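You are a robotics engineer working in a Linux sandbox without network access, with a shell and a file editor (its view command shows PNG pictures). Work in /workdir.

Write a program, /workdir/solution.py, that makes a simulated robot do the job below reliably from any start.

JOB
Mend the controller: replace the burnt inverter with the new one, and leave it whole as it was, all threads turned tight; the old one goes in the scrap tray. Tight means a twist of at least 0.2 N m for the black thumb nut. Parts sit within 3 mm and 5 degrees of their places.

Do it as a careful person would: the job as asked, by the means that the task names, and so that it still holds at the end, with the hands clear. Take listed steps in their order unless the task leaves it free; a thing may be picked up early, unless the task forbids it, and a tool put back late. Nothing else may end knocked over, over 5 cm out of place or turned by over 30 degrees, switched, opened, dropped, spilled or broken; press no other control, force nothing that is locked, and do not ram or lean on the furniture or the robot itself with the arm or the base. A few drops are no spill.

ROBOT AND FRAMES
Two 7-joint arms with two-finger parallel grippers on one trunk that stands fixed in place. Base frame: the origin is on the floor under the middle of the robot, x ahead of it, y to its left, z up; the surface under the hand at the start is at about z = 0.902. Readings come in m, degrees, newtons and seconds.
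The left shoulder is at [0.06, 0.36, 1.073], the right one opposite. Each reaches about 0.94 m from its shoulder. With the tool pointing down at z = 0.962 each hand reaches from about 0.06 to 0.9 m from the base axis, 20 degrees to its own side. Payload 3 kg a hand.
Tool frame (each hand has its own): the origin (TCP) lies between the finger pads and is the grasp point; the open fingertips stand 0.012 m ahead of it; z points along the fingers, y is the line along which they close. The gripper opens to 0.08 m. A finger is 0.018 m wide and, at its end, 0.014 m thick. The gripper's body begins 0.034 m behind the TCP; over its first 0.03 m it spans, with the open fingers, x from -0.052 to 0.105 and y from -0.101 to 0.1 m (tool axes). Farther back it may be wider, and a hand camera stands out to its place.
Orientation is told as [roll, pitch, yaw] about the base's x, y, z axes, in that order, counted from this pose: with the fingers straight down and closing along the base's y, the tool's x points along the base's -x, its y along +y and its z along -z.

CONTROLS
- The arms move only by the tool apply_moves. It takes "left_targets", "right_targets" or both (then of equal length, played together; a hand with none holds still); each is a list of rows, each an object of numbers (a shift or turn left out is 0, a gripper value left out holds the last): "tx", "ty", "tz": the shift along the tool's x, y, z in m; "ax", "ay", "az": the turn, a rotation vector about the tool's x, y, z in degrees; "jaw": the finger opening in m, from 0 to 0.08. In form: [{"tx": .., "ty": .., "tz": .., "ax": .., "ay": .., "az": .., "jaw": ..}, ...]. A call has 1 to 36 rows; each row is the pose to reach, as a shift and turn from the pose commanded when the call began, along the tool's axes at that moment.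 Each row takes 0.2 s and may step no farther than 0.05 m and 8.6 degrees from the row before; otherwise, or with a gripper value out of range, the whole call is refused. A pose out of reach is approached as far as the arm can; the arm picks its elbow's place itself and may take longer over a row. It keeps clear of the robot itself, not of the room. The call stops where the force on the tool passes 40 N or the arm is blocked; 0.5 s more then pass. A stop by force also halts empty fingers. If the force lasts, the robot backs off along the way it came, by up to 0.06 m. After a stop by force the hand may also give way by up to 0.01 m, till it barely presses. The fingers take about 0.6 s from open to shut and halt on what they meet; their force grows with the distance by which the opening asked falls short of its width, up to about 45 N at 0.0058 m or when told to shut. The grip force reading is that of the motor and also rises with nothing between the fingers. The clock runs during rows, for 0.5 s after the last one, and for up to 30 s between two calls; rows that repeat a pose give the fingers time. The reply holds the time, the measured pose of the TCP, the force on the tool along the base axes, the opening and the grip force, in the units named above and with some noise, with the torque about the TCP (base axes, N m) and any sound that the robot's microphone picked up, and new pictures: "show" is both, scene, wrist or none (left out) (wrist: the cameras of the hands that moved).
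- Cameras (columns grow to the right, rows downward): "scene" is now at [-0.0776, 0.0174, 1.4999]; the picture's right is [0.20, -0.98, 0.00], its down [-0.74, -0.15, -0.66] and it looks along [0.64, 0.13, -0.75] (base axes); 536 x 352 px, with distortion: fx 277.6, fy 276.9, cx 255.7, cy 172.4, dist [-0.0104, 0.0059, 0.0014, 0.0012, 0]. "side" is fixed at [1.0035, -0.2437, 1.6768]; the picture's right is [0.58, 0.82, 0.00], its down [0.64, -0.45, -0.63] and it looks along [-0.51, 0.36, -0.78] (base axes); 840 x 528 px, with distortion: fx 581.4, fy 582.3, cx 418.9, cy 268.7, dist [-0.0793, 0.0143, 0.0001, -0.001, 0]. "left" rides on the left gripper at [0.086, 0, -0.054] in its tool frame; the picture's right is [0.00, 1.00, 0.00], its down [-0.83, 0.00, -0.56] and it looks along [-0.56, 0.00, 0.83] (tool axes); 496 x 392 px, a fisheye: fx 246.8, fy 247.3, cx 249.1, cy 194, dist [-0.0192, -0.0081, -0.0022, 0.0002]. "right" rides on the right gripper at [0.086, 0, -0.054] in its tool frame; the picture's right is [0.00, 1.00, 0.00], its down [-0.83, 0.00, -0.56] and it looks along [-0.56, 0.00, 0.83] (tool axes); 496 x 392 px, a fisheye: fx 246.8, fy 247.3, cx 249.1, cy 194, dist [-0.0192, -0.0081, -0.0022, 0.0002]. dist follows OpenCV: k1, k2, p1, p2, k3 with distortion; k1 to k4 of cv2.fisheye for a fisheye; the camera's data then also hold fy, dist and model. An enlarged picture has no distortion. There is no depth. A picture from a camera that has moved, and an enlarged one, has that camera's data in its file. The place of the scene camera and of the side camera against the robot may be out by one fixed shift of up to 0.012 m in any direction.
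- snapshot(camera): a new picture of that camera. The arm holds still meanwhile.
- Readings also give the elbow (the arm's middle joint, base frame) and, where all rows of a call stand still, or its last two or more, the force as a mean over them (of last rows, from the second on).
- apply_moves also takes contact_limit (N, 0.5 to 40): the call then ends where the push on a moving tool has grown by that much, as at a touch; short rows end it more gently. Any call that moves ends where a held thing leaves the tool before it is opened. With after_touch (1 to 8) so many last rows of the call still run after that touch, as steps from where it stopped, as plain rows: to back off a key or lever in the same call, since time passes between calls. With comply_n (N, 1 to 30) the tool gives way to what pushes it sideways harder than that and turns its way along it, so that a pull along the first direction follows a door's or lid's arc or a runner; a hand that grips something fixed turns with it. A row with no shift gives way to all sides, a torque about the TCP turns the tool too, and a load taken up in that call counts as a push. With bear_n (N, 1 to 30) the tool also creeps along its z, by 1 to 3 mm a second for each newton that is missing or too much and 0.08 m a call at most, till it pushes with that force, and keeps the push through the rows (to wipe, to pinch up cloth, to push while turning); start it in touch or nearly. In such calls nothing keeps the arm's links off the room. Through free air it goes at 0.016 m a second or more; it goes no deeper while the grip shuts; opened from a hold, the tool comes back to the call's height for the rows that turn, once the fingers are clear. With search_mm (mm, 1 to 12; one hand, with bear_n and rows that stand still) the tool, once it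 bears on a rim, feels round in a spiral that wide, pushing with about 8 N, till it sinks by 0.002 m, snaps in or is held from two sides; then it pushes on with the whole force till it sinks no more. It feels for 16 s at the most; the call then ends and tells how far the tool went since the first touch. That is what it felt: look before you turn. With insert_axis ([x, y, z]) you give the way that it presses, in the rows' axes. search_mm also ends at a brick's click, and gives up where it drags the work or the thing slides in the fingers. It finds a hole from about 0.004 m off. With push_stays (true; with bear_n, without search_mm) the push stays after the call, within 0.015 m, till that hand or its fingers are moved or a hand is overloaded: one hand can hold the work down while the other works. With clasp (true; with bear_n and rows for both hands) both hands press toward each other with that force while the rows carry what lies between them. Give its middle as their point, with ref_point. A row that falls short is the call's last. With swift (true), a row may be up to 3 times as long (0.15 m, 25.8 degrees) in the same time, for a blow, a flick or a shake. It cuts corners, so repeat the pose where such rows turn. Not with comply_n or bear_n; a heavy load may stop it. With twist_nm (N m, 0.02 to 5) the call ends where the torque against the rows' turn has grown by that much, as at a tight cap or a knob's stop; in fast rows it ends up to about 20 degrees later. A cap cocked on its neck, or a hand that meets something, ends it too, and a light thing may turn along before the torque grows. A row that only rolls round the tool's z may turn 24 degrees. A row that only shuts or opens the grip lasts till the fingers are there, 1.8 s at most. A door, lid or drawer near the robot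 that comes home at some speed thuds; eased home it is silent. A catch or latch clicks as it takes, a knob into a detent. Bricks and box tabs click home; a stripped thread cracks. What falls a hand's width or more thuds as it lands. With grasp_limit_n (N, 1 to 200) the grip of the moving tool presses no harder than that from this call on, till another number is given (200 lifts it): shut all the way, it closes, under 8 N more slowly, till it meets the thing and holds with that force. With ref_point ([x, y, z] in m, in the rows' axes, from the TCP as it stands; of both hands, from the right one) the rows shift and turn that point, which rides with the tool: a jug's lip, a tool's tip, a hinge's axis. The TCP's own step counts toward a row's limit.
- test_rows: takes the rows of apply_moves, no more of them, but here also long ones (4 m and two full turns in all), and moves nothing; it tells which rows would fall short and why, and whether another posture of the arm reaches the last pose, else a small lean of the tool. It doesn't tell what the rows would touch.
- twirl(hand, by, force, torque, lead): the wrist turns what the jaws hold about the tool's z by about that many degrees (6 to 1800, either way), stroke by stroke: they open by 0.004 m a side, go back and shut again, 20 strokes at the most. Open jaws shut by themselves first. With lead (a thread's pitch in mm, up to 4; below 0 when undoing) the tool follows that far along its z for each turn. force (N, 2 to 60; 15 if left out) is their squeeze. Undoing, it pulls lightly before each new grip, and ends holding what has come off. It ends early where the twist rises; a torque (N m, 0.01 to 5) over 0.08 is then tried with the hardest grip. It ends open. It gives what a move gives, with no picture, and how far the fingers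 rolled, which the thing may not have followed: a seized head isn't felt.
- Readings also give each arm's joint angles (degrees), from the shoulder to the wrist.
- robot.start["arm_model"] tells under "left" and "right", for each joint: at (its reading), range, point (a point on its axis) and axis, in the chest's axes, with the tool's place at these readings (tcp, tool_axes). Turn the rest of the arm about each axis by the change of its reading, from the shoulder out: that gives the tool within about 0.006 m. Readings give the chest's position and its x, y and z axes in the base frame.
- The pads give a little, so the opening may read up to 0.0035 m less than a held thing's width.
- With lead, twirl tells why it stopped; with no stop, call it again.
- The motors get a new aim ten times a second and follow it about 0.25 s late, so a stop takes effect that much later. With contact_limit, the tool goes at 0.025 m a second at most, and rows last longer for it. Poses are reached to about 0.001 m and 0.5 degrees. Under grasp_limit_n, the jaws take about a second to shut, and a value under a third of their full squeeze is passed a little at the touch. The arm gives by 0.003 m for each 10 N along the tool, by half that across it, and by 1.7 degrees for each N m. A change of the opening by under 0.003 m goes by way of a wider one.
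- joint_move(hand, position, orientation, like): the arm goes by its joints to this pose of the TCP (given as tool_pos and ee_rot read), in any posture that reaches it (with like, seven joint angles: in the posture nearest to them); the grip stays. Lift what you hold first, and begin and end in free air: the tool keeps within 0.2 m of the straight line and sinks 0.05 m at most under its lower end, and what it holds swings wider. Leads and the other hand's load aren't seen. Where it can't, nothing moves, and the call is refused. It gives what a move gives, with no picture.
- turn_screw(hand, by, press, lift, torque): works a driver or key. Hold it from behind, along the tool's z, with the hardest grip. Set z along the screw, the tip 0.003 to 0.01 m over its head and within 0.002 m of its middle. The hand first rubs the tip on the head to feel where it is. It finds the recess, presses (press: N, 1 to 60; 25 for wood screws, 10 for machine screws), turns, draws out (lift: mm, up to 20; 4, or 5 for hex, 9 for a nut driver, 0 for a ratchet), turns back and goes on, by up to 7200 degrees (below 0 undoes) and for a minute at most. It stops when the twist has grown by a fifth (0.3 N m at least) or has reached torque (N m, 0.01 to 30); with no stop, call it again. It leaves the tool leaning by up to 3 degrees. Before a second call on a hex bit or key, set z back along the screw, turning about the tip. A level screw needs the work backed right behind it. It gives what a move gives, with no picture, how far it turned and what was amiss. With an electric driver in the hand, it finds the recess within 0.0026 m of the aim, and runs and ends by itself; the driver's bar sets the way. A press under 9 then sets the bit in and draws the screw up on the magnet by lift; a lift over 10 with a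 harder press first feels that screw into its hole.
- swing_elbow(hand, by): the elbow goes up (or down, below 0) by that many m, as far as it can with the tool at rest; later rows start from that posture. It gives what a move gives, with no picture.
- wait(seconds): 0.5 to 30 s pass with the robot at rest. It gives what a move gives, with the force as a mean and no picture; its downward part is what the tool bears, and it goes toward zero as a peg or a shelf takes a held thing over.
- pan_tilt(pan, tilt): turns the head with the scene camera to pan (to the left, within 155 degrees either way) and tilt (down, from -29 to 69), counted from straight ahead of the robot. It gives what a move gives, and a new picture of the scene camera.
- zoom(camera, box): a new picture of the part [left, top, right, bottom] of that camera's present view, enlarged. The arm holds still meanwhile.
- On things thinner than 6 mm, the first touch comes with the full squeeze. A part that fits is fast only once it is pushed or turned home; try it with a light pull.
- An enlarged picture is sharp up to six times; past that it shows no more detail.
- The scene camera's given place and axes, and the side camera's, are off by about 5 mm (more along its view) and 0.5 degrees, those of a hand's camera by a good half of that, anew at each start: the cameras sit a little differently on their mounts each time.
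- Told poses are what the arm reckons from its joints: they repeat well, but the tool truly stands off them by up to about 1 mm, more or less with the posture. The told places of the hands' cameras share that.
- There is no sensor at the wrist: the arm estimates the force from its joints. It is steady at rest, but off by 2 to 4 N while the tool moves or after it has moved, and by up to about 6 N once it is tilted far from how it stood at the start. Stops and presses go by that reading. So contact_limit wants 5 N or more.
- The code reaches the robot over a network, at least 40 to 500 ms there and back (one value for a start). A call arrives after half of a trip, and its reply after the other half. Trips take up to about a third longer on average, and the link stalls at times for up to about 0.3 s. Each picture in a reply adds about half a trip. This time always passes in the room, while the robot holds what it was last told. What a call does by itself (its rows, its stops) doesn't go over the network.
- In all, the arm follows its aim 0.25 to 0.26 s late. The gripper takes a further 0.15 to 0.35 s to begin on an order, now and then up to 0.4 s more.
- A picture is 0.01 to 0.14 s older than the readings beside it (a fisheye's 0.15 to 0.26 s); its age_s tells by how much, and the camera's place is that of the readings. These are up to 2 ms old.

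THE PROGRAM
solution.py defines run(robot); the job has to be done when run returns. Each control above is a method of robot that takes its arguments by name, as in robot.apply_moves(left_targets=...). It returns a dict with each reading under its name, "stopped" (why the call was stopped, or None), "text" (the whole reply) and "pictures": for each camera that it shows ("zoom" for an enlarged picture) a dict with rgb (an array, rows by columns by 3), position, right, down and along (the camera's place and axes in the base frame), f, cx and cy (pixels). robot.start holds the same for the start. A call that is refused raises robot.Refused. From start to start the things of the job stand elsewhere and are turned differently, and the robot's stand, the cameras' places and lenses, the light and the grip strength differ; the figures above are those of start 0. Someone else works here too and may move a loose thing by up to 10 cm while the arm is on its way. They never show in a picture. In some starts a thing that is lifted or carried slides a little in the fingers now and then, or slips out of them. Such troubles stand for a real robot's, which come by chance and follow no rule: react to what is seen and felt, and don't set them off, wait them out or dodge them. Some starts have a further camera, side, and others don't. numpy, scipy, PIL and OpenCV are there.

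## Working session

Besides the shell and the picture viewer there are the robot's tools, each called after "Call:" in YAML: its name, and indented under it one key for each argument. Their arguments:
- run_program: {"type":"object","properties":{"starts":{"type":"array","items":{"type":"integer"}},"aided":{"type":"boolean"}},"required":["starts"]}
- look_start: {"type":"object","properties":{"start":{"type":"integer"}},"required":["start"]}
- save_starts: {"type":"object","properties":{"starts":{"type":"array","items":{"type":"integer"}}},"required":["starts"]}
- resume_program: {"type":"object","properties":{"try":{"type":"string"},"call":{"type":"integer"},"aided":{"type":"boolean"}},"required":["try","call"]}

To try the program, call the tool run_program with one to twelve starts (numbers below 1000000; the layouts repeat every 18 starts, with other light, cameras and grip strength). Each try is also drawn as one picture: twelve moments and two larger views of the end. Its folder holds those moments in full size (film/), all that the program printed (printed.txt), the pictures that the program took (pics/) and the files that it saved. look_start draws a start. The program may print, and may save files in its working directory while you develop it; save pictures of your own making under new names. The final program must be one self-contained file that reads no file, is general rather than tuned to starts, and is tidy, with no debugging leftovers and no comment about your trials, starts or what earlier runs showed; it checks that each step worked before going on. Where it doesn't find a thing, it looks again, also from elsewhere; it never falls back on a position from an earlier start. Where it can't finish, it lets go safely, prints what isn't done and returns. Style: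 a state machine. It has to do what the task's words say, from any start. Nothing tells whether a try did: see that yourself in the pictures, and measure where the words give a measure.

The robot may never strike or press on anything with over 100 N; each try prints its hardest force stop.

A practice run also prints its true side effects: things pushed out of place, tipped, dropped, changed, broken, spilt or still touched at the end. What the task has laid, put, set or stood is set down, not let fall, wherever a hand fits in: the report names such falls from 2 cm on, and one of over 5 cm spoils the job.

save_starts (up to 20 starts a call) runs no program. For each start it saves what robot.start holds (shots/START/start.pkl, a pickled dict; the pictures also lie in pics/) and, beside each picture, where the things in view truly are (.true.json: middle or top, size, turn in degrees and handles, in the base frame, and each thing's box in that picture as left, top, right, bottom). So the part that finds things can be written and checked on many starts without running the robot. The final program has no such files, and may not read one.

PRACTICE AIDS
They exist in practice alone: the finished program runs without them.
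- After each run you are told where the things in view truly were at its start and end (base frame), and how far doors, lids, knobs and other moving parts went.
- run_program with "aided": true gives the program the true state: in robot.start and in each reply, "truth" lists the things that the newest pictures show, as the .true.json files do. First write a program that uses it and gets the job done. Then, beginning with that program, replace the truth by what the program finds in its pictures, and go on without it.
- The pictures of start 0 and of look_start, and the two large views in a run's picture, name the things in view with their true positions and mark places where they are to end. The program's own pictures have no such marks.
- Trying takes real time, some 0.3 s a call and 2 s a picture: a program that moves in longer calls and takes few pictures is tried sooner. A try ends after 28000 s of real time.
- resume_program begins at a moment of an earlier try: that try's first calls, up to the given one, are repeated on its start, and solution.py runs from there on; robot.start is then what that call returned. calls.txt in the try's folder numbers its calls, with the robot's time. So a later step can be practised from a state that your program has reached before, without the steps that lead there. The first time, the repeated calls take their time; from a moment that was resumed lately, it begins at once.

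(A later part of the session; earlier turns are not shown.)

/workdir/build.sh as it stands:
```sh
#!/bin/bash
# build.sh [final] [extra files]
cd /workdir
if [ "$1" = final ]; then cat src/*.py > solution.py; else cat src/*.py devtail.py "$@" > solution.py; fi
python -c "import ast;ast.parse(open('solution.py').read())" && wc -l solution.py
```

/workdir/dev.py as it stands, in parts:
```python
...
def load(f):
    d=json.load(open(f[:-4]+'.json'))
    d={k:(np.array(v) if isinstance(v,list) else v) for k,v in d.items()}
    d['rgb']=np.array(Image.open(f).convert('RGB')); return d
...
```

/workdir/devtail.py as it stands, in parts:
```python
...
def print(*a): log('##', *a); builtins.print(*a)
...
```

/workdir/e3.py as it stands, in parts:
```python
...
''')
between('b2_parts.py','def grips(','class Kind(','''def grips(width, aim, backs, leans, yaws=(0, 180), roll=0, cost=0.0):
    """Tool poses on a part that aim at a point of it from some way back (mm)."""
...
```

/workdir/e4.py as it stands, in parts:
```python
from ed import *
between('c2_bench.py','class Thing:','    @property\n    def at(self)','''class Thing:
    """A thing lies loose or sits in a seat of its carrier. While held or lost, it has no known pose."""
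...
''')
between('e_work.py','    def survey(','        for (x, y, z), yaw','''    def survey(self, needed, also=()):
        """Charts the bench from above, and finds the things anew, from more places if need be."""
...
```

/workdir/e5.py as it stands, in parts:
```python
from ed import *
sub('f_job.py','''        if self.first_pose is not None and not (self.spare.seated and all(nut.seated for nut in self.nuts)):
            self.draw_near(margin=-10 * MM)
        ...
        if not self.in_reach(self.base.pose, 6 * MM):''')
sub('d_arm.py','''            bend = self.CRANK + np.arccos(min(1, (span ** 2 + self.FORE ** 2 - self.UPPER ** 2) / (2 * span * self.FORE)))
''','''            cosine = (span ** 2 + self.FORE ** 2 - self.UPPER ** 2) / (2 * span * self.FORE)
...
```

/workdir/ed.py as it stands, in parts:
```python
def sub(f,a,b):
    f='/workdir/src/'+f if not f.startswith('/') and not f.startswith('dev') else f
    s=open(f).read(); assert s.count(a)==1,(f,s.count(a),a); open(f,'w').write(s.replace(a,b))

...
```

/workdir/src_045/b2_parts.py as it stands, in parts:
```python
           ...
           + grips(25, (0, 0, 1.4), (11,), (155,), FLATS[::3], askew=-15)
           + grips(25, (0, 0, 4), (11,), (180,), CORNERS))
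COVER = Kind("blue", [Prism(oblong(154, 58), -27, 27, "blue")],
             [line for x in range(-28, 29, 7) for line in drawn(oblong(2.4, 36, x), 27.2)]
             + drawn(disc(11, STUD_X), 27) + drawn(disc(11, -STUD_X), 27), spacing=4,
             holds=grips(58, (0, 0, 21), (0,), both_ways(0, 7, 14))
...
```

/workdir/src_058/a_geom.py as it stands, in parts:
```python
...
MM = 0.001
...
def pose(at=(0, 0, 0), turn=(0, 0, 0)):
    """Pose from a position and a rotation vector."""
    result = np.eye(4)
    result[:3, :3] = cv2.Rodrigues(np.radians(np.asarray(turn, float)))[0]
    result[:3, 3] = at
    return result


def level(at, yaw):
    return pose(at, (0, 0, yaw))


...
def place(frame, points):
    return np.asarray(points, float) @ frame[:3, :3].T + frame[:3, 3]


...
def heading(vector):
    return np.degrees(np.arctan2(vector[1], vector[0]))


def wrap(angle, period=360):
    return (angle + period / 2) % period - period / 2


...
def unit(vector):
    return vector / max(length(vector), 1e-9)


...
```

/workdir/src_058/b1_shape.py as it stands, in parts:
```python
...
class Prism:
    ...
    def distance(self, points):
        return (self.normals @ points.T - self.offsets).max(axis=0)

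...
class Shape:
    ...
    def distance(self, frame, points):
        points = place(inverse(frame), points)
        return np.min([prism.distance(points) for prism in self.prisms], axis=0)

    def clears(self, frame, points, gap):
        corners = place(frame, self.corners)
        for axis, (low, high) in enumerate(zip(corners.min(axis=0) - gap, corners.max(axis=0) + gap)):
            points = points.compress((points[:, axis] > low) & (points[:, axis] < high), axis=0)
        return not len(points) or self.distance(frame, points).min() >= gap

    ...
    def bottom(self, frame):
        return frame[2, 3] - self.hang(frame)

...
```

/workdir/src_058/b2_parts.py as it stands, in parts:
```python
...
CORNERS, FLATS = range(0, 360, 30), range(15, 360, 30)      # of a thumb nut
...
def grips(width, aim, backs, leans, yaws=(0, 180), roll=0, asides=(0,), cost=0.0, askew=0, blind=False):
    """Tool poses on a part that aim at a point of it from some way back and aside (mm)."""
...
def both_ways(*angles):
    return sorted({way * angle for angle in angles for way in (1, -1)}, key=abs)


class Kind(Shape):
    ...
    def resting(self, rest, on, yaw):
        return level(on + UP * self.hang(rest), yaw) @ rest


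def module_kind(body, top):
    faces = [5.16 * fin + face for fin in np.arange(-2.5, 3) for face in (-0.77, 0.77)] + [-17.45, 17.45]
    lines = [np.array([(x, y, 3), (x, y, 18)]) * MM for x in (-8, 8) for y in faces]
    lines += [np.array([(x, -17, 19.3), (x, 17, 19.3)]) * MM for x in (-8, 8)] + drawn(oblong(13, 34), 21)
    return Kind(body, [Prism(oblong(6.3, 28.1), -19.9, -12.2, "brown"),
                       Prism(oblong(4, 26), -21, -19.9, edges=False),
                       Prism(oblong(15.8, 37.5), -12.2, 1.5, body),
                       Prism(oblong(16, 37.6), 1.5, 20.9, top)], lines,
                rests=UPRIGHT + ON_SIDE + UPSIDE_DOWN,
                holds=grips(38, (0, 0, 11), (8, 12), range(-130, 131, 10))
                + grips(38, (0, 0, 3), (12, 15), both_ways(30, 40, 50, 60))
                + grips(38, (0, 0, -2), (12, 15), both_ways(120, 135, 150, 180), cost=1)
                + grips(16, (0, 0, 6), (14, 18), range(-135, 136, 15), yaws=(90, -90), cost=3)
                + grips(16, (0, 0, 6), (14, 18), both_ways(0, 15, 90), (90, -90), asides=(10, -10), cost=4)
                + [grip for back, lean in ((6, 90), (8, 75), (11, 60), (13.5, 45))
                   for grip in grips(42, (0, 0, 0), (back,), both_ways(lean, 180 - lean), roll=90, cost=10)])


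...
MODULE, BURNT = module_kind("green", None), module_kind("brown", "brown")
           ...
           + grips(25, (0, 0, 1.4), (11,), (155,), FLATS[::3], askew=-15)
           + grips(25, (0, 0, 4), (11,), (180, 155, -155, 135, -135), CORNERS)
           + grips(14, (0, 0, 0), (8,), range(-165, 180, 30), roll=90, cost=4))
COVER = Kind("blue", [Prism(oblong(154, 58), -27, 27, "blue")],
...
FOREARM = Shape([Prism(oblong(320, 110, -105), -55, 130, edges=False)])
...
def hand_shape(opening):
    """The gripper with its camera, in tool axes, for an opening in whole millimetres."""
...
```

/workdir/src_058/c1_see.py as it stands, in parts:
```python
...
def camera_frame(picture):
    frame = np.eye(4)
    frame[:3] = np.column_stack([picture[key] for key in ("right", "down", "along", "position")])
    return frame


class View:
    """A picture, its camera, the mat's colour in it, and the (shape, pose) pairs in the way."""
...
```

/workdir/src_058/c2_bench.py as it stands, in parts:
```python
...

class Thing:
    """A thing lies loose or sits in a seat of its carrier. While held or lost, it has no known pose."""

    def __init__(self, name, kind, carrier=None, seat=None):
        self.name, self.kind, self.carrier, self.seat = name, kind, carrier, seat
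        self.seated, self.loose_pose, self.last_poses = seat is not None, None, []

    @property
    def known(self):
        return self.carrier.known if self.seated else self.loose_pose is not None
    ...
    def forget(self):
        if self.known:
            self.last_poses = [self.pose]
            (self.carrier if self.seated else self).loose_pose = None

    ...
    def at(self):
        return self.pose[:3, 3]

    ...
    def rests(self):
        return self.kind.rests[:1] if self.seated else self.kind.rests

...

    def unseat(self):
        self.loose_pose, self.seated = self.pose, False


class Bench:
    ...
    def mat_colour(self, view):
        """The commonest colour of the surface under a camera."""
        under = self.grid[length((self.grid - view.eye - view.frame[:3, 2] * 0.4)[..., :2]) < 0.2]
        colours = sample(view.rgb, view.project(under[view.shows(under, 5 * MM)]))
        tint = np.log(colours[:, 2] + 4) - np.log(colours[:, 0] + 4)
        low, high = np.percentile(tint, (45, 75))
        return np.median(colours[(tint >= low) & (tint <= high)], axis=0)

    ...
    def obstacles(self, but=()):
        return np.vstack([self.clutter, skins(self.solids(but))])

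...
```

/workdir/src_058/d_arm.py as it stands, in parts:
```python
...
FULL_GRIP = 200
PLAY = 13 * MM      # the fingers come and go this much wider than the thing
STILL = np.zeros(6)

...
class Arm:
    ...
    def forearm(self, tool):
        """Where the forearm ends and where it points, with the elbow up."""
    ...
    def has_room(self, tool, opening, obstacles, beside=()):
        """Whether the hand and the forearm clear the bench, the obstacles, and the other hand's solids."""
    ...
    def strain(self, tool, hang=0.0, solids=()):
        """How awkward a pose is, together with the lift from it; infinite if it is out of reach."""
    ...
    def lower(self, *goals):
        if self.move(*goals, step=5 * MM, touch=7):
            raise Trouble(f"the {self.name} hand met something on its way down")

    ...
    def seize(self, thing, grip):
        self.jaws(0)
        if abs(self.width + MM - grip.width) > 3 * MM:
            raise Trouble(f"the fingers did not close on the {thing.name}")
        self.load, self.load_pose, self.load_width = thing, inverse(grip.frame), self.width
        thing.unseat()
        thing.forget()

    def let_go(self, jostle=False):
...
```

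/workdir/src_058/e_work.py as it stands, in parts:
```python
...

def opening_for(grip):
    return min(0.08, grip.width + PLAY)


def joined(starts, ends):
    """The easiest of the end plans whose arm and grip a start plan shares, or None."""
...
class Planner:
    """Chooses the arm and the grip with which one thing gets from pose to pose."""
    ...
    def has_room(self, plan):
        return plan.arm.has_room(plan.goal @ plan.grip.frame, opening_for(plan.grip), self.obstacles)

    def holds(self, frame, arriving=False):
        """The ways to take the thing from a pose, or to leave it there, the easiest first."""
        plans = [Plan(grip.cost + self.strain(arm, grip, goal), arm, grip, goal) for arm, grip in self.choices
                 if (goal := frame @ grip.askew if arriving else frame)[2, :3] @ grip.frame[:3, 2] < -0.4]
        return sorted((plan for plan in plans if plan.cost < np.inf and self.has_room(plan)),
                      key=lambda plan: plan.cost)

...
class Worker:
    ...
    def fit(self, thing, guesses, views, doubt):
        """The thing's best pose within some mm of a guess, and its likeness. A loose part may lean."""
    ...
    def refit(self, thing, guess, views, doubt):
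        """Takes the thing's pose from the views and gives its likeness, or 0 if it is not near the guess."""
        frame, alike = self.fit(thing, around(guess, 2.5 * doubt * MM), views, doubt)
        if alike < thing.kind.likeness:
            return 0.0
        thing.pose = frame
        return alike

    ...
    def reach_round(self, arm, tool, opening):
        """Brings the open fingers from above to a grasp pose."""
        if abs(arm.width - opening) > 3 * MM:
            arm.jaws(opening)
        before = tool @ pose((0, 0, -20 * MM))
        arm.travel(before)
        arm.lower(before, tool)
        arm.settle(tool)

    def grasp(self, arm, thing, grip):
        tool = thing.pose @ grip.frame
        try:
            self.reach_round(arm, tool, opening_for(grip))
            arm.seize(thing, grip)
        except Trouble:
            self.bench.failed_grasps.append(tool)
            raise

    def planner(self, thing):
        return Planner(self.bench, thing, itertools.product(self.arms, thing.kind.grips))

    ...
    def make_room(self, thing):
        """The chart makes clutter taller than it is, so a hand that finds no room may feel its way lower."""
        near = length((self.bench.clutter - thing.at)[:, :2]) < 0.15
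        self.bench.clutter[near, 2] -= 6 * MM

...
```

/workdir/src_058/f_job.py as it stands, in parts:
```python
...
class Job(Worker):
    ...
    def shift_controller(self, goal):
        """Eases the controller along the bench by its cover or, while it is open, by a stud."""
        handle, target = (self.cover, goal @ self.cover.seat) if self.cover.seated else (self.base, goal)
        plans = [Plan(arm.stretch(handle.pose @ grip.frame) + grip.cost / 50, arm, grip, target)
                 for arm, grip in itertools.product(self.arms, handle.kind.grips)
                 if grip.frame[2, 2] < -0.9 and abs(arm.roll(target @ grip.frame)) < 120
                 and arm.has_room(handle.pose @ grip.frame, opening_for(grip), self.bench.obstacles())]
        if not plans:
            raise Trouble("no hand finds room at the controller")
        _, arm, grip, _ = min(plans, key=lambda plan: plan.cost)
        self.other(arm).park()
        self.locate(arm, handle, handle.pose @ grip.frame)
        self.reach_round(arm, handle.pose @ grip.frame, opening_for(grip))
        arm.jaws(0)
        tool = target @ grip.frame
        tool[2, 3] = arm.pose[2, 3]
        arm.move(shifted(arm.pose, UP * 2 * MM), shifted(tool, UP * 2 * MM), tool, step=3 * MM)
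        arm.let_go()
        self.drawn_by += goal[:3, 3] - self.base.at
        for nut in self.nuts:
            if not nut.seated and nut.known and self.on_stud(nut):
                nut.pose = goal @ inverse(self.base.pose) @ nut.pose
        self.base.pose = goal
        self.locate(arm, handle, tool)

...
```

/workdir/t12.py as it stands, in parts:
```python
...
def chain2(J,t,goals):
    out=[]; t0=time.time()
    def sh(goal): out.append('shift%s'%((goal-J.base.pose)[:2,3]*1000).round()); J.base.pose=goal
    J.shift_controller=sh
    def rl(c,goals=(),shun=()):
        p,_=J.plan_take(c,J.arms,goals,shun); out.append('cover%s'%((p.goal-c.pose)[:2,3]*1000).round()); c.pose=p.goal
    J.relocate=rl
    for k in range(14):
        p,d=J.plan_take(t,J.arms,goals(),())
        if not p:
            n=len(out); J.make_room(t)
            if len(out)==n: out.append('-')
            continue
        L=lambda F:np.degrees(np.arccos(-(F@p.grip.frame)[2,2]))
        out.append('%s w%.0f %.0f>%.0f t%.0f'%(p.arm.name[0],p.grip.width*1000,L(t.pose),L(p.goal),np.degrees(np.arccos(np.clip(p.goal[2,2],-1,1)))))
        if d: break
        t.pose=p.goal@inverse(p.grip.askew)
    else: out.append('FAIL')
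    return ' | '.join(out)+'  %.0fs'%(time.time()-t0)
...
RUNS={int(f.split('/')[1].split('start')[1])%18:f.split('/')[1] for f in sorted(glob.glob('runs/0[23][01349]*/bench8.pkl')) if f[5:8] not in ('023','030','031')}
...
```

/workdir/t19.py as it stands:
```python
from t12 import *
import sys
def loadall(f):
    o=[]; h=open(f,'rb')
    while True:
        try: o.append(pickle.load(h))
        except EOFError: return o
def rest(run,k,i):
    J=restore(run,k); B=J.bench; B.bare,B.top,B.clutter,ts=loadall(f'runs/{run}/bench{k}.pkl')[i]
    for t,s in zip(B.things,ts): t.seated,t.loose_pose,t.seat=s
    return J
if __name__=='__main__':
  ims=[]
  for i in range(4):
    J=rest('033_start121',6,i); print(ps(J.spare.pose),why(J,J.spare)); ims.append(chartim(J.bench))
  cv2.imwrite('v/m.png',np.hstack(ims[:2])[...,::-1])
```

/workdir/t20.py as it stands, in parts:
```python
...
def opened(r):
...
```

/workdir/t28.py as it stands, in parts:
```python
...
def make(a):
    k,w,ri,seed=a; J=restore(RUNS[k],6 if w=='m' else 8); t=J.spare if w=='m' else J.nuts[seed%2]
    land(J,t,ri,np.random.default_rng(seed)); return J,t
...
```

View /workdir/m377.png

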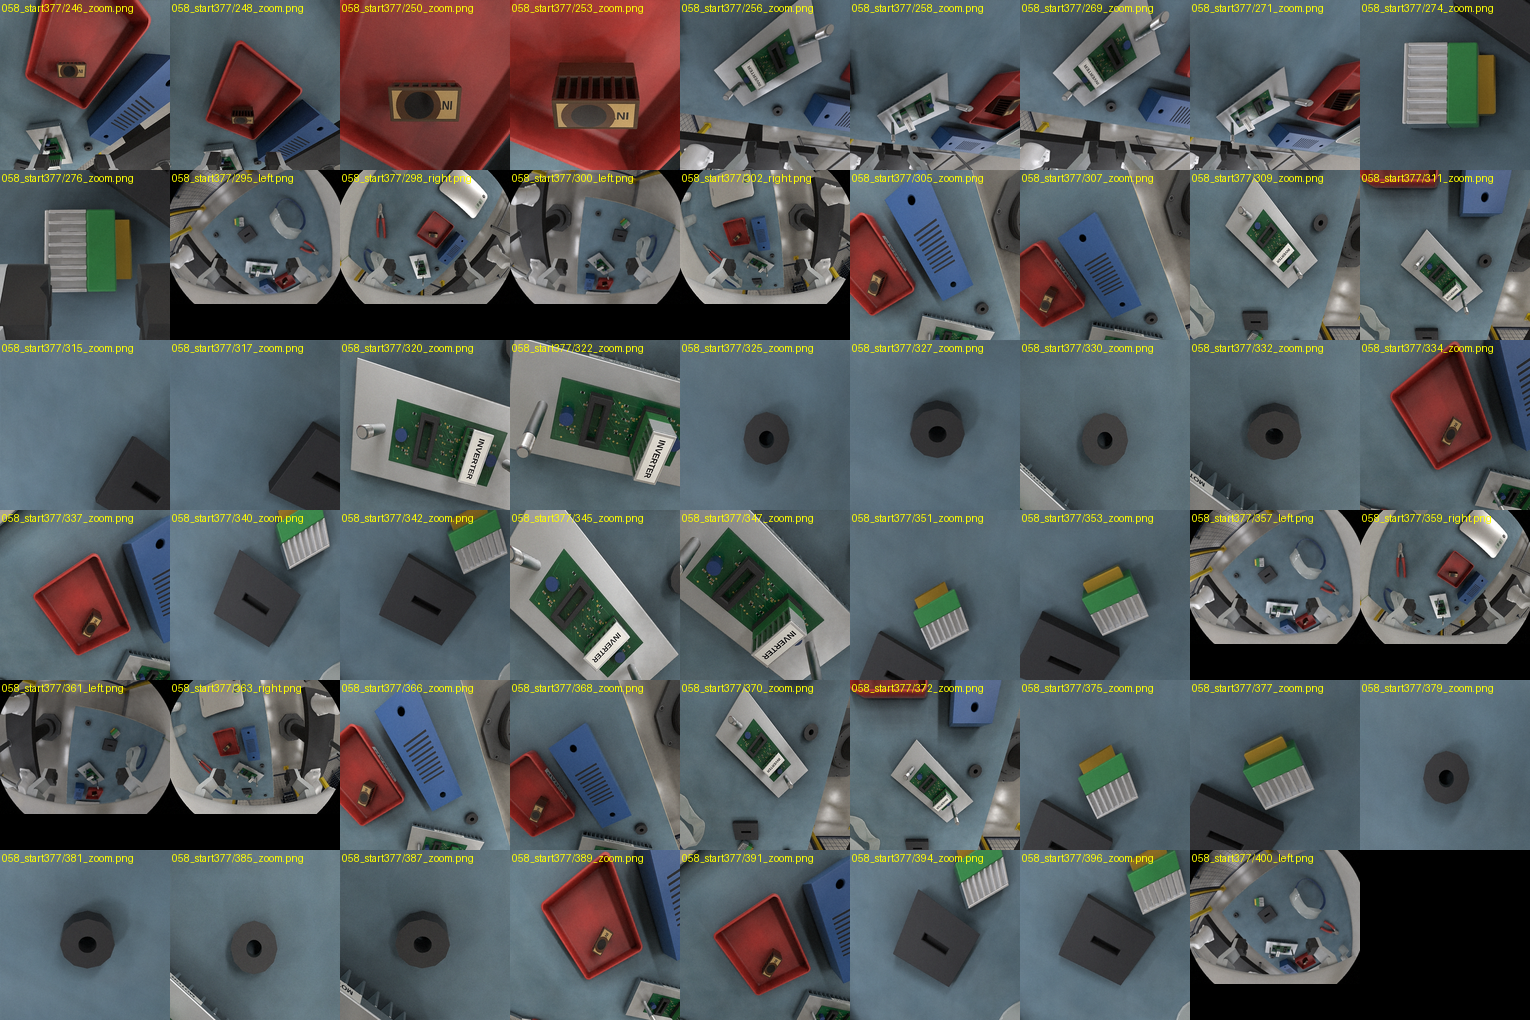

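```bash
cd /workdir && export OMP_NUM_THREADS=1 && ./build.sh && grep -n -A16 "^def why" *.py | head -30; cat t26.py t28.py; cat > t44.py <<'E'
from t20 import *
from PIL import Image
def pic(f):
    d=json.load(open(f+'.json')); d['rgb']=np.array(Image.open(f+'.png').convert('RGB')); return d
P='runs/058_start377/pics/'
def state():
    J=opened(RUNS[17]); B=J.bench
    p=pic(P+'361_left'); mat=B.mat_colour(View(p,camera_frame(p)))
    V=lambda *ii:[View(p,camera_frame(p),[],mat) for p in [pic(P+'%d_zoom'%i) for i in ii]]
    J.burnt.seated=False; J.burnt.pose=level((.709,-.195,.927),-60); J.base.pose=level((.645,-.006,.902),-44+(180 if abs(wrap(heading(J.base.pose[:,0])+44))>90 else 0))
    vs=V(375,377); J.spare.forget()
    fr,al=max((J.fit(J.spare,[MODULE.resting(rest,np.array([.706,.258,.902]),y) for y in range(0,180,20)],vs,8) for rest in MODULE.rests[1:3]),key=lambda f:f[1])
    J.spare.pose=fr; J.refit(J.holder,J.holder.pose,V(394,396),5)
    print(ps(fr),al,ps(J.holder.pose),[ps(n.pose) for n in J.nuts])
    return J
if __name__=='__main__':
    J=state(); pickle.dump((J.bench.bare, J.bench.top, J.bench.clutter, [(t.seated, t.loose_pose, t.seat) for t in J.bench.things]),open('runs/058_start377/bench6.pkl','wb'))
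    print(why(J,J.spare))
    pl=J.planner(J.spare); H=pl.holds(J.spare.pose); print(len(H),'holds')
    for arm,g in pl.choices:
        tool=J.spare.pose@g.frame
        if tool[2,2]<-.4 and pl.strain(arm,g,J.spare.pose)<np.inf:
            h=hand_shape(round(opening_for(g)/MM))
            if h.bottom(tool)>.903:
                print(arm.name[0],'w%.0f lean %.0f'%(g.width*1000,np.degrees(np.arccos(-tool[2,2]))),(g.frame[:3,3]*1000).round(),{t.name:round(h.distance(tool,place(t.pose,t.kind.skin)).min()*1000,1) for t in (J.holder,J.base,J.nuts[0])},'clut %.0f'%(h.distance(tool,J.bench.clutter).min()*1000),arm.has_room(tool,opening_for(g),pl.obstacles))
    print(chain2(J,J.spare,lambda:[J.spare.home]))
E
time python3 t44.py
```

```text
1933 solution.py
t11.py:3:def why(J,t):
t11.py-4-    B=J.bench; c=collections.Counter(); P=Planner(B,t,[])
t11.py-5-    for arm,g in itertools.product(J.arms,t.kind.grips):
t11.py-6-        if P.strain(arm,g,t.pose)==np.inf: continue
t11.py-7-        tool=t.pose@g.frame; h=hand_shape(round(opening_for(g)/MM)); w=[]
t11.py-8-        if place(tool,h.corners)[:,2].min()<.903: w.append('bench')
t11.py-9-        for o in B.things:
t11.py-10-            if o.known and o is not t and h.distance(tool,place(o.pose,o.kind.skin)).min()<.003: w.append(o.name[:5])
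t11.py-11-        if h.distance(tool,B.clutter).min()<.003: w.append('clut')
t11.py-12-        c['+'.join(w) or 'OK']+=1
t11.py-13-    return dict(c.most_common(4)),c['OK']
t11.py-14-if __name__=='__main__':
t11.py-15-  for s,w,r in [(s,w,r) for s in (4,6) for w,r in (('m',1),('m',3),('m',5),('n',0),('n',1),('n',5))]+[(35,'m',1)]:
t11.py-16-    t8.rng=np.random.default_rng(s*10+r)
t11.py-17-    J=restore(f'021_start{s}',6 if w=='m' else 8); t=J.spare if w=='m' else J.nuts[0]; drop(J,t,r,.13)
t11.py-18-    print(s,w,r,(place(inverse(J.base.pose),t.at)*1000)[:2].round(),why(J,t))
--
t33.py:2:def why2(J,t,show=True):
t33.py-3-    B=J.bench; P=Planner(B,t,[]); out=[]
t33.py-4-    for arm,g in itertools.product(J.arms,t.kind.grips):
t33.py-5-        tool=t.pose@g.frame
t33.py-6-        if tool[2,2]>-.4 or P.strain(arm,g,t.pose)==np.inf: continue
t33.py-7-        h=hand_shape(round(opening_for(g)/MM)); w=[]
t33.py-8-        wrist,way=arm.forearm(tool); inward,fa=arm.side*unit(np.cross(tool[:3,2],way)),pose(wrist); fa[:3,:3]=np.column_stack([way,np.cross(inward,way),inward])
t33.py-9-        for nm,sh,fr,gap in (('H',h,tool,.003),('F',FOREARM,fa,.012)):
t33.py-10-            if (d:=sh.bottom(fr)-.902)<gap/3: w.append('%s:bench%.0f'%(nm,d*1000))
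t33.py-11-            for o in B.things:
t33.py-12-                if o.known and o is not t and (d:=sh.distance(fr,place(o.pose,o.kind.skin)).min())<gap: w.append('%s:%s%.0f'%(nm,o.name[:5],d*1000))
t33.py-13-            if (d:=sh.distance(fr,B.clutter).min())<gap: w.append('%s:clut%.0f'%(nm,d*1000))
t33.py-14-        if not any('bench' in x for x in w): out.append('%s w%.0f lean%.0f st%.3f %s'%(arm.name[0],g.width*1000,np.degrees(np.arccos(-tool[2,2])),arm.stretch(arm.raised(tool)),' '.join(w) or 'OK'))
from t12 import *
import sys
def one(a):
    r,ri,seed=a
    J=restore(r,7); rng=np.random.default_rng(seed); c=J.cover; at=c.at.copy(); at[2]=.902
    for _ in range(200):
        F=COVER.resting(COVER.rests[ri],at+np.append(rng.normal(0,.04,2),0),heading(c.pose[:,0])+rng.normal(0,20))
        if COVER.clears(F,J.bench.obstacles(but=[c]),.003) and J.bench.look_up(J.bench.top,F[:3,3]): break
    c.pose=F
    return '%2d rest%d %s %s'%(int(r.split('start')[1])%18,ri,ps(F),chain2(J,c,lambda:[c.home]))
if __name__=='__main__':
  print([round(hand_shape(round(opening_for(g)/MM)).distance(g.frame,COVER.skin).min()*1000) for g in COVER.grips])
  jobs=[(RUNS[k],ri,k+ri) for k in sorted(RUNS) for ri in ((3,5) if k%2 else (4,1))]
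  with Pool(2) as p:
    for l in p.imap(one,jobs): print(l,flush=True)
from t12 import *
import sys
Planner.detour=lambda s,holds,goals: s.aside(holds,s.thing.kind.rests,np.array([.6,s.thing.at[1]/2,0]))
_pt=Worker.plan_take
Worker.plan_take=lambda *a:(_pt(*a)[0],True)
def land(J,t,ri,rng):
    B=J.bench; sol=B.solids([t])
    def ok(F):
        pts=place(F,t.kind.skin)
        return all(k.distance(f,pts).min()>0 for k,f in sol) and length((B.clutter-F[:3,3])[:,:2]).min()>.015
    while 1:
        a=rng.random(); at=a*t.at+(1-a)*t.home[:3,3]; at[2]=.902
        if rng.random()<.4: at=t.home[:3,3]*[1,1,0]+[0,0,.902]
        w=rng.uniform(0,360); d=level((0,0,0),w)[:3,0]; F=t.kind.resting(t.kind.rests[ri],at,rng.uniform(0,360))
        n=0
        while not ok(F) and n<40: F=shifted(F,d*.003); n+=1
        if n==40: continue
        for _ in range(int(rng.exponential(.04)/.002)):
            if not ok(shifted(F,d*.002)): break
            F=shifted(F,d*.002)
        if B.look_up(B.top,F[:3,3]): t.pose=F; return
def make(a):
    k,w,ri,seed=a; J=restore(RUNS[k],6 if w=='m' else 8); t=J.spare if w=='m' else J.nuts[seed%2]
    land(J,t,ri,np.random.default_rng(seed)); return J,t
def one(a):
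    J,t=make(a); pts=place(t.pose,t.kind.skin)
    near=' '.join('%s%.0f'%(o.name[:4],d*1000) for o in J.bench.things if o.known and o is not t and not o.seated and (d:=o.kind.distance(o.pose,pts).min())<.05)
    s='%s %s %s'%(a,((t.at-J.base.at)[:2]*1000).round(),near)
    return s+' :: '+chain2(J,t,lambda:[t.home] if a[1]=='m' else [t.home@level((0,0,0),y) for y in CORNERS])
if __name__=='__main__':
  jobs=[(k,w,ri,k*10+j+1000*q) for q in range(3) for k in sorted(RUNS) for j,(w,ri) in enumerate((('n',0),('n',0),('n',1),('n',5),('m',1+k%2),('m',3+k%3)))]
  if len(sys.argv)>1: jobs=[eval(l[:l.index(')')+1]) for l in open(sys.argv[1]) if 'FAIL' in l]
  with Pool(2) as p:
    for l in p.imap(one,jobs): print(l,flush=True)
(705.9 258.5 908.7 y145.8 t90.0) 0.4776118127744188 (699.7 190.3 908.9 y90.2 t0.0) ['(570.0 280.0 909.0 y-150.0 t0.0)', '(570.0 -40.0 909.0 y60.0 t0.0)']
({'spare': 12, 'OK': 8, 'bench': 6, 'bench+spare': 3}, 8)
8 holds
l w38 lean 10 [ 8. -0. 10.] {'spares holder': np.float64(-3.4), 'controller': np.float64(92.1), 'thumb nut': np.float64(23.7)} clut 63 False
l w38 lean 0 [ 8. -0. 11.] {'spares holder': np.float64(-3.4), 'controller': np.float64(92.1), 'thumb nut': np.float64(46.7)} clut 54 False
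l w38 lean 10 [ 8. -0. 12.] {'spares holder': np.float64(-3.4), 'controller': np.float64(92.1), 'thumb nut': np.float64(68.1)} clut 39 False
l w38 lean 20 [11. -0.  7.] {'spares holder': np.float64(-2.6), 'controller': np.float64(92.1), 'thumb nut': np.float64(23.7)} clut 65 False
l w38 lean 10 [12. -0.  9.] {'spares holder': np.float64(-3.4), 'controller': np.float64(92.1), 'thumb nut': np.float64(26.0)} clut 63 False
l w38 lean 0 [12. -0. 11.] {'spares holder': np.float64(-3.4), 'controller': np.float64(92.1), 'thumb nut': np.float64(50.7)} clut 54 False
l w38 lean 10 [12. -0. 13.] {'spares holder': np.float64(-3.4), 'controller': np.float64(92.1), 'thumb nut': np.float64(72.1)} clut 39 False
l w38 lean 20 [11. -0. 15.] {'spares holder': np.float64(-4.1), 'controller': np.float64(92.1), 'thumb nut': np.float64(93.0)} clut 21 False
l w38 lean 30 [10. -0.  9.] {'spares holder': np.float64(-2.1), 'controller': np.float64(92.1), 'thumb nut': np.float64(87.8)} clut 19 False
l w38 lean 30 [13. -0. 10.] {'spares holder': np.float64(-2.1), 'controller': np.float64(92.1), 'thumb nut': np.float64(87.8)} clut 19 False
l w42 lean 0 [ 6. -0.  0.] {'spares holder': np.float64(5.3), 'controller': np.float64(142.1), 'thumb nut': np.float64(32.7)} clut 15 True
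l w42 lean 0 [ 6.  0. -0.] {'spares holder': np.float64(5.3), 'controller': np.float64(79.1), 'thumb nut': np.float64(32.7)} clut 15 True
l w42 lean 15 [ 8. -2.  0.] {'spares holder': np.float64(4.6), 'controller': np.float64(133.6), 'thumb nut': np.float64(46.8)} clut 15 True
l w42 lean 15 [ 8. -2. -0.] {'spares holder': np.float64(4.6), 'controller': np.float64(88.3), 'thumb nut': np.float64(46.8)} clut 15 True
l w42 lean 15 [ 8.  2. -0.] {'spares holder': np.float64(4.1), 'controller': np.float64(130.9), 'thumb nut': np.float64(23.4)} clut 15 True
l w42 lean 15 [ 8.  2. -0.] {'spares holder': np.float64(4.1), 'controller': np.float64(67.9), 'thumb nut': np.float64(23.4)} clut 15 True
l w42 lean 30 [10. -6. -0.] {'spares holder': np.float64(5.1), 'controller': np.float64(122.4), 'thumb nut': np.float64(55.0)} clut 15 True
l w42 lean 30 [10.  5. -0.] {'spares holder': np.float64(1.8), 'controller': np.float64(107.0), 'thumb nut': np.float64(18.0)} clut 18 False
l w42 lean 45 [ 10. -10.  -0.] {'spares holder': np.float64(8.3), 'controller': np.float64(135.9), 'thumb nut': np.float64(59.6)} clut 15 True
l w42 lean 45 [10. 10. -0.] {'spares holder': np.float64(-2.6), 'controller': np.float64(66.1), 'thumb nut': np.float64(12.1)} clut 24 False
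l w42 0>0 t90 | l w38 30>60 t0 | l w38 0>0 t0  42s
real	0m54.328s
user	0m53.176s
sys	0m0.277s
```

```bash
cd /workdir && export OMP_NUM_THREADS=1 && ls *.txt; time timeout 500 python3 t28.py > t28_a.txt; wc -l t28_a.txt; grep -c FAIL t28_a.txt; grep FAIL t28_a.txt | sed 's/- | //g' | cut -c1-150
```

```text
log.txt
189 t28_a.txt
14
(4, 'n', 5, 43) [115. -45.]  :: FAIL  34s
(5, 'n', 5, 53) [  66. -102.] cont16 burn44 scra0 :: FAIL  57s
(7, 'n', 5, 73) [  43. -119.] cont19 scra12 :: FAIL  19s
(7, 'm', 2, 74) [95. 74.] cont30 spar48 :: FAIL  8s
(13, 'n', 1, 132) [-37. -68.] cont17 thum1 :: FAIL  175s
(14, 'm', 1, 144) [ 93. -57.] cont38 :: FAIL  21s
(14, 'm', 5, 145) [ 172. -206.]  :: FAIL  17s
(2, 'n', 5, 1023) [  80. -137.] burn37 scra1 :: FAIL  94s
(6, 'm', 3, 1065) [  69. -121.] cont21 burn50 scra14 :: FAIL  75s
(7, 'n', 1, 1072) [-54. 116.] cont19 spar0 :: FAIL  36s
(7, 'm', 2, 1074) [121. -29.]  :: FAIL  14s
(8, 'n', 5, 1083) [174.  33.]  :: FAIL  28s
(9, 'm', 2, 1094) [  24. -110.] cont0 burn34 scra1 :: FAIL  39s
(10, 'n', 1, 1102) [  90. -104.] burn44 scra5 :: FAIL  67s
real	8m20.019s
user	0m0.598s
sys	0m0.084s
```

```bash
cd /workdir && export OMP_NUM_THREADS=1 && pkill -f t28.py; grep -n "opening_for\|PLAY" src/*.py && python3 - <<'E'
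from ed import sub
sub('e_work.py','''def opening_for(grip):
    return min(0.08, grip.width + PLAY)


''','')
sub('d_arm.py','''PLAY = 13 * MM      # the fingers come and go this much wider than the thing
''','')
sub('c2_bench.py','''class Thing:
''','''PLAY, LEAST_PLAY = 13 * MM, 5 * MM      # the fingers come and go this much wider than a thing


class Thing:
''')
sub('c2_bench.py','''        self.seated, self.loose_pose, self.last_poses = seat is not None, None, []
''','''        self.seated, self.loose_pose, self.last_poses, self.cramped = seat is not None, None, [], False
''')
sub('c2_bench.py','''    def unseat(self):
''','''    def opening_for(self, grip):
        return min(0.08, grip.width + (LEAST_PLAY if self.cramped else PLAY))

    def unseat(self):
''')
sub('d_arm.py','''        thing.unseat()
        thing.forget()
''','''        thing.cramped = False
        thing.unseat()
        thing.forget()
''')
sub('e_work.py','plan.grip.frame, opening_for(plan.grip), self.obstacles)','plan.grip.frame, self.thing.opening_for(plan.grip), self.obstacles)')
sub('e_work.py','self.reach_round(arm, tool, opening_for(grip))','self.reach_round(arm, tool, thing.opening_for(grip))')
sub('e_work.py','''        """The chart makes clutter taller than it is, so a hand that finds no room may feel its way lower."""
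''','''        """A hand that finds no room opens less, and may feel its way lower: the chart overstates clutter."""
        thing.cramped = True
''')
sub('e_work.py','''        if abs(arm.width - opening) > 3 * MM:
''','''        if abs(arm.width - opening) > 1.5 * MM:
''')
sub('f_job.py','grip.frame, opening_for(grip), self.bench.obstacles())]','grip.frame, handle.opening_for(grip), self.bench.obstacles())]')
sub('f_job.py','handle.pose @ grip.frame, opening_for(grip))','handle.pose @ grip.frame, handle.opening_for(grip))')
sub('b2_parts.py','''                + grips(16, (0, 0, 6), (14, 18), range(-135''','''                + grips(38, (0, 0, -4), (8, 12), both_ways(75, 90, 105), cost=4)
                + grips(16, (0, 0, 6), (14, 18), range(-135''')
sub('b2_parts.py','''                + [grip for back, lean in ((6, 90)''','''                + grips(42, (0, 0, 0), (6, 8), both_ways(75, 90, 105), roll=90, asides=(9, -9), cost=12)
                + [grip for back, lean in ((6, 90)''')
sub('b2_parts.py','''           + grips(25, (0, 0, 4), (11,), (180, 155, -155, 135, -135), CORNERS)
''','''           + grips(25, (0, 0, 4), (11,), (180,), CORNERS)
           + grips(25, (0, 0, 4), (11,), (180,), FLATS, asides=(5, -5), cost=2)
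           + grips(25, (0, 0, -2), (6,), both_ways(135, 155), CORNERS, asides=(4, -4), cost=2)
''')
E
./build.sh && sed -i 's/for k in range(14):/for k in range(int(os.environ.get("LOOPS",14))):/; 1a import os' t12.py && sed -i 's/        if d: break/        t.cramped=False\n        if d: break/' t12.py && time LOOPS=4 timeout 300 python3 t28.py t28_a.txt > t28_b.txt; cat t28_b.txt
```

```text
src/d_arm.py:4:PLAY = 13 * MM      # the fingers come and go this much wider than the thing
src/d_arm.py:269:        self.jaws(width + PLAY)
src/e_work.py:6:def opening_for(grip):
src/e_work.py:7:    return min(0.08, grip.width + PLAY)
src/e_work.py:31:        return plan.arm.has_room(plan.goal @ plan.grip.frame, opening_for(plan.grip), self.obstacles)
src/e_work.py:222:            self.reach_round(arm, tool, opening_for(grip))
src/f_job.py:291:                 and arm.has_room(handle.pose @ grip.frame, opening_for(grip), self.bench.obstacles())]
src/f_job.py:297:        self.reach_round(arm, handle.pose @ grip.frame, opening_for(grip))
1940 solution.py
(4, 'n', 5, 43) [115. -45.]  :: shift[ 0. 35.] | r w25 25>25 t180  3s
(5, 'n', 5, 53) [  66. -102.] cont16 burn44 scra0 :: shift[-12.  22.] | r w25 0>0 t180  6s
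(7, 'n', 5, 73) [  43. -119.] cont19 scra12 :: - | - | - | - | FAIL  14s
(7, 'm', 2, 74) [95. 74.] cont30 spar48 :: - | - | - | - | FAIL  3s
(13, 'n', 1, 132) [-37. -68.] cont17 thum1 :: - | - | - | - | FAIL  28s
(14, 'm', 1, 144) [ 93. -57.] cont38 :: - | - | - | - | FAIL  6s
(14, 'm', 5, 145) [ 172. -206.]  :: - | - | - | - | FAIL  5s
(2, 'n', 5, 1023) [  80. -137.] burn37 scra1 :: - | - | - | - | FAIL  65s
(6, 'm', 3, 1065) [  69. -121.] cont21 burn50 scra14 :: - | r w16 0>0 t90  5s
(7, 'n', 1, 1072) [-54. 116.] cont19 spar0 :: - | - | - | - | FAIL  10s
(7, 'm', 2, 1074) [121. -29.]  :: - | - | - | - | FAIL  5s
(8, 'n', 5, 1083) [174.  33.]  :: - | - | - | - | FAIL  18s
(9, 'm', 2, 1094) [  24. -110.] cont0 burn34 scra1 :: - | - | - | - | FAIL  17s
(10, 'n', 1, 1102) [  90. -104.] burn44 scra5 :: - | - | - | - | FAIL  21s
real	1m53.577s
user	3m24.461s
sys	0m0.245s
```

```bash
cd /workdir && export OMP_NUM_THREADS=1 && cat > t45.py <<'E'
from t28 import *
def why3(J,t):
    B=J.bench; P=Planner(B,t,[]); out=[]; t.cramped=True
    for arm,g in itertools.product(J.arms,t.kind.grips):
        tool=t.pose@g.frame
        if tool[2,2]>-.4 or P.strain(arm,g,t.pose)==np.inf: continue
        h=hand_shape(round(t.opening_for(g)/MM)); w=[]; worst=1
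        if h.bottom(tool)<.903: continue
        wrist,way=arm.forearm(tool); inward,fa=arm.side*unit(np.cross(tool[:3,2],way)),pose(wrist); fa[:3,:3]=np.column_stack([way,np.cross(inward,way),inward])
        for nm,sh,fr,gap in (('H',h,tool,.003),('F',FOREARM,fa,.012)):
            if (d:=sh.bottom(fr)-.902)<gap/3: w.append('%s:bench%.0f'%(nm,d*1000)); worst=min(worst,d)
            for name,pts in [(o.name[:5],place(o.pose,o.kind.skin)) for o in B.things if o.known and o is not t]+[('clut',B.clutter)]:
                if not sh.clears(fr,pts,gap):
                    ds=sh.distance(fr,pts); d=ds.min(); w.append('%s:%s%.0f@%.0f'%(nm,name,d*1000,(pts[ds.argmin(),2]-.902)*1000)); worst=min(worst,d)
        out.append((-worst,'%s w%.0f l%.0f %s'%(arm.name[0],g.width*1000,np.degrees(np.arccos(-tool[2,2])),' '.join(w) or 'OK')))
    return len(out),[o[1] for o in sorted(out)[:3]]
def one(a):
    J,t=make(a); B=J.bench
    im=np.zeros(B.top.shape+(3,),np.uint8); im[B.top]=(120,120,120); im[B.bare]=(70,110,130)
    im=cv2.resize(im,None,fx=4,fy=4,interpolation=cv2.INTER_NEAREST)
    for o in B.things+[t]:
        if o.known:
            q=(place(o.pose,o.kind.corners)-B.grid[0,0])[:,1::-1]/B.CELL*4
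            cv2.fillConvexPoly(im,cv2.convexHull(np.int32(q)),(255,255,0) if o is t else dict(blue=(0,0,255),red=(255,0,0),green=(0,200,0),black=(0,0,0),brown=(150,80,0))[o.kind.colour])
    im=np.ascontiguousarray(im[::-1,::-1][90:490,220:720]); cv2.putText(im,str(a),(5,20),0,.6,(255,255,0),2)
    return '%s %s %s'%(a,(t.at[:2]*1000).round(),why3(J,t)),im
if __name__=='__main__':
  jobs=[eval(l[:l.index(')')+1]) for l in open('t28_b.txt') if 'FAIL' in l]; ims=[]
  with Pool(2) as p:
    for l,im in p.imap(one,jobs): print(l,flush=True); ims.append(im)
  ims+=[0*im]*(-len(ims)%3)
  cv2.imwrite('v/m.png',np.vstack([np.hstack(ims[i:i+3]) for i in range(0,len(ims),3)])[...,::-1])
E
time python3 t45.py
```

```text
(7, 'n', 5, 73) [ 799. -112.] (17, ['r w25 l25 H:burnt1@47 H:scrap2@34', 'r w25 l25 H:burnt-10@31 H:scrap-7@34', 'r w25 l45 H:burnt-10@35 H:scrap-7@34'])
(7, 'm', 2, 74) [851.  82.] (1, ['l w42 l30 H:contr-4@59 H:clut1@15 F:cover-1@53'])
(13, 'n', 1, 132) [673. -50.] (29, ['l w25 l25 H:contr2@19 H:thumb1@14', 'r w25 l25 H:contr2@19 H:thumb1@14', 'l w25 l25 H:thumb-5@14'])
(14, 'm', 1, 144) [833.  45.] (7, ['l w42 l45 H:contr-8@23 H:sound-8@51 F:cover-6@53', 'l w42 l30 H:contr3@34 H:sound-9@67', 'r w42 l30 H:contr3@34 H:sound-9@67'])
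(14, 'm', 5, 145) [ 911. -104.] (2, ['r w16 l45 F:scrap0@34', 'r w16 l45 F:burnt11@46 F:scrap-4@34'])
(2, 'n', 5, 1023) [ 722. -136.] (60, ['r w25 l0 H:scrap3@34', 'r w25 l0 H:scrap-1@34', 'r w25 l0 H:cover-3@68 H:scrap-2@34'])
(7, 'n', 1, 1072) [703. 124.] (12, ['l w25 l0 H:cover1@69 H:spare-1@13', 'l w25 l25 H:spare-1@13', 'l w25 l25 H:spare-5@13'])
(7, 'm', 2, 1074) [877. -21.] (1, ['l w38 l50 H:contr-8@95 H:sound-20@67 H:clut-26@65 F:contr10@95'])
(8, 'n', 5, 1083) [835.  83.] (13, ['l w25 l25 H:clut0@25 F:cover-3@77 F:new i9@67', 'l w25 l25 H:contr-11@23 H:cover-11@41 H:clut-4@85 F:cover-3@77 F:new i9@67', 'l w25 l25 H:contr-12@23 H:cover-11@41 H:new i0@48 H:clut-1@85 F:cover-5@77 F:new i6@67'])
(9, 'm', 2, 1094) [ 765. -222.] (41, ['r w42 l15 H:contr-3@11 H:burnt-2@46 H:scrap-5@34', 'r w42 l15 H:contr-4@95 H:burnt-2@46 H:scrap-5@34', 'r w42 l15 H:contr-5@15 H:scrap-4@34'])
(10, 'n', 1, 1102) [711. -32.] (22, ['r w14 l0 H:scrap-2@30', 'l w25 l0 H:cover-4@77 H:scrap-4@34', 'l w25 l0 H:cover-4@77 H:scrap-4@34'])
real	0m1.846s
user	0m2.349s
sys	0m0.228s
```

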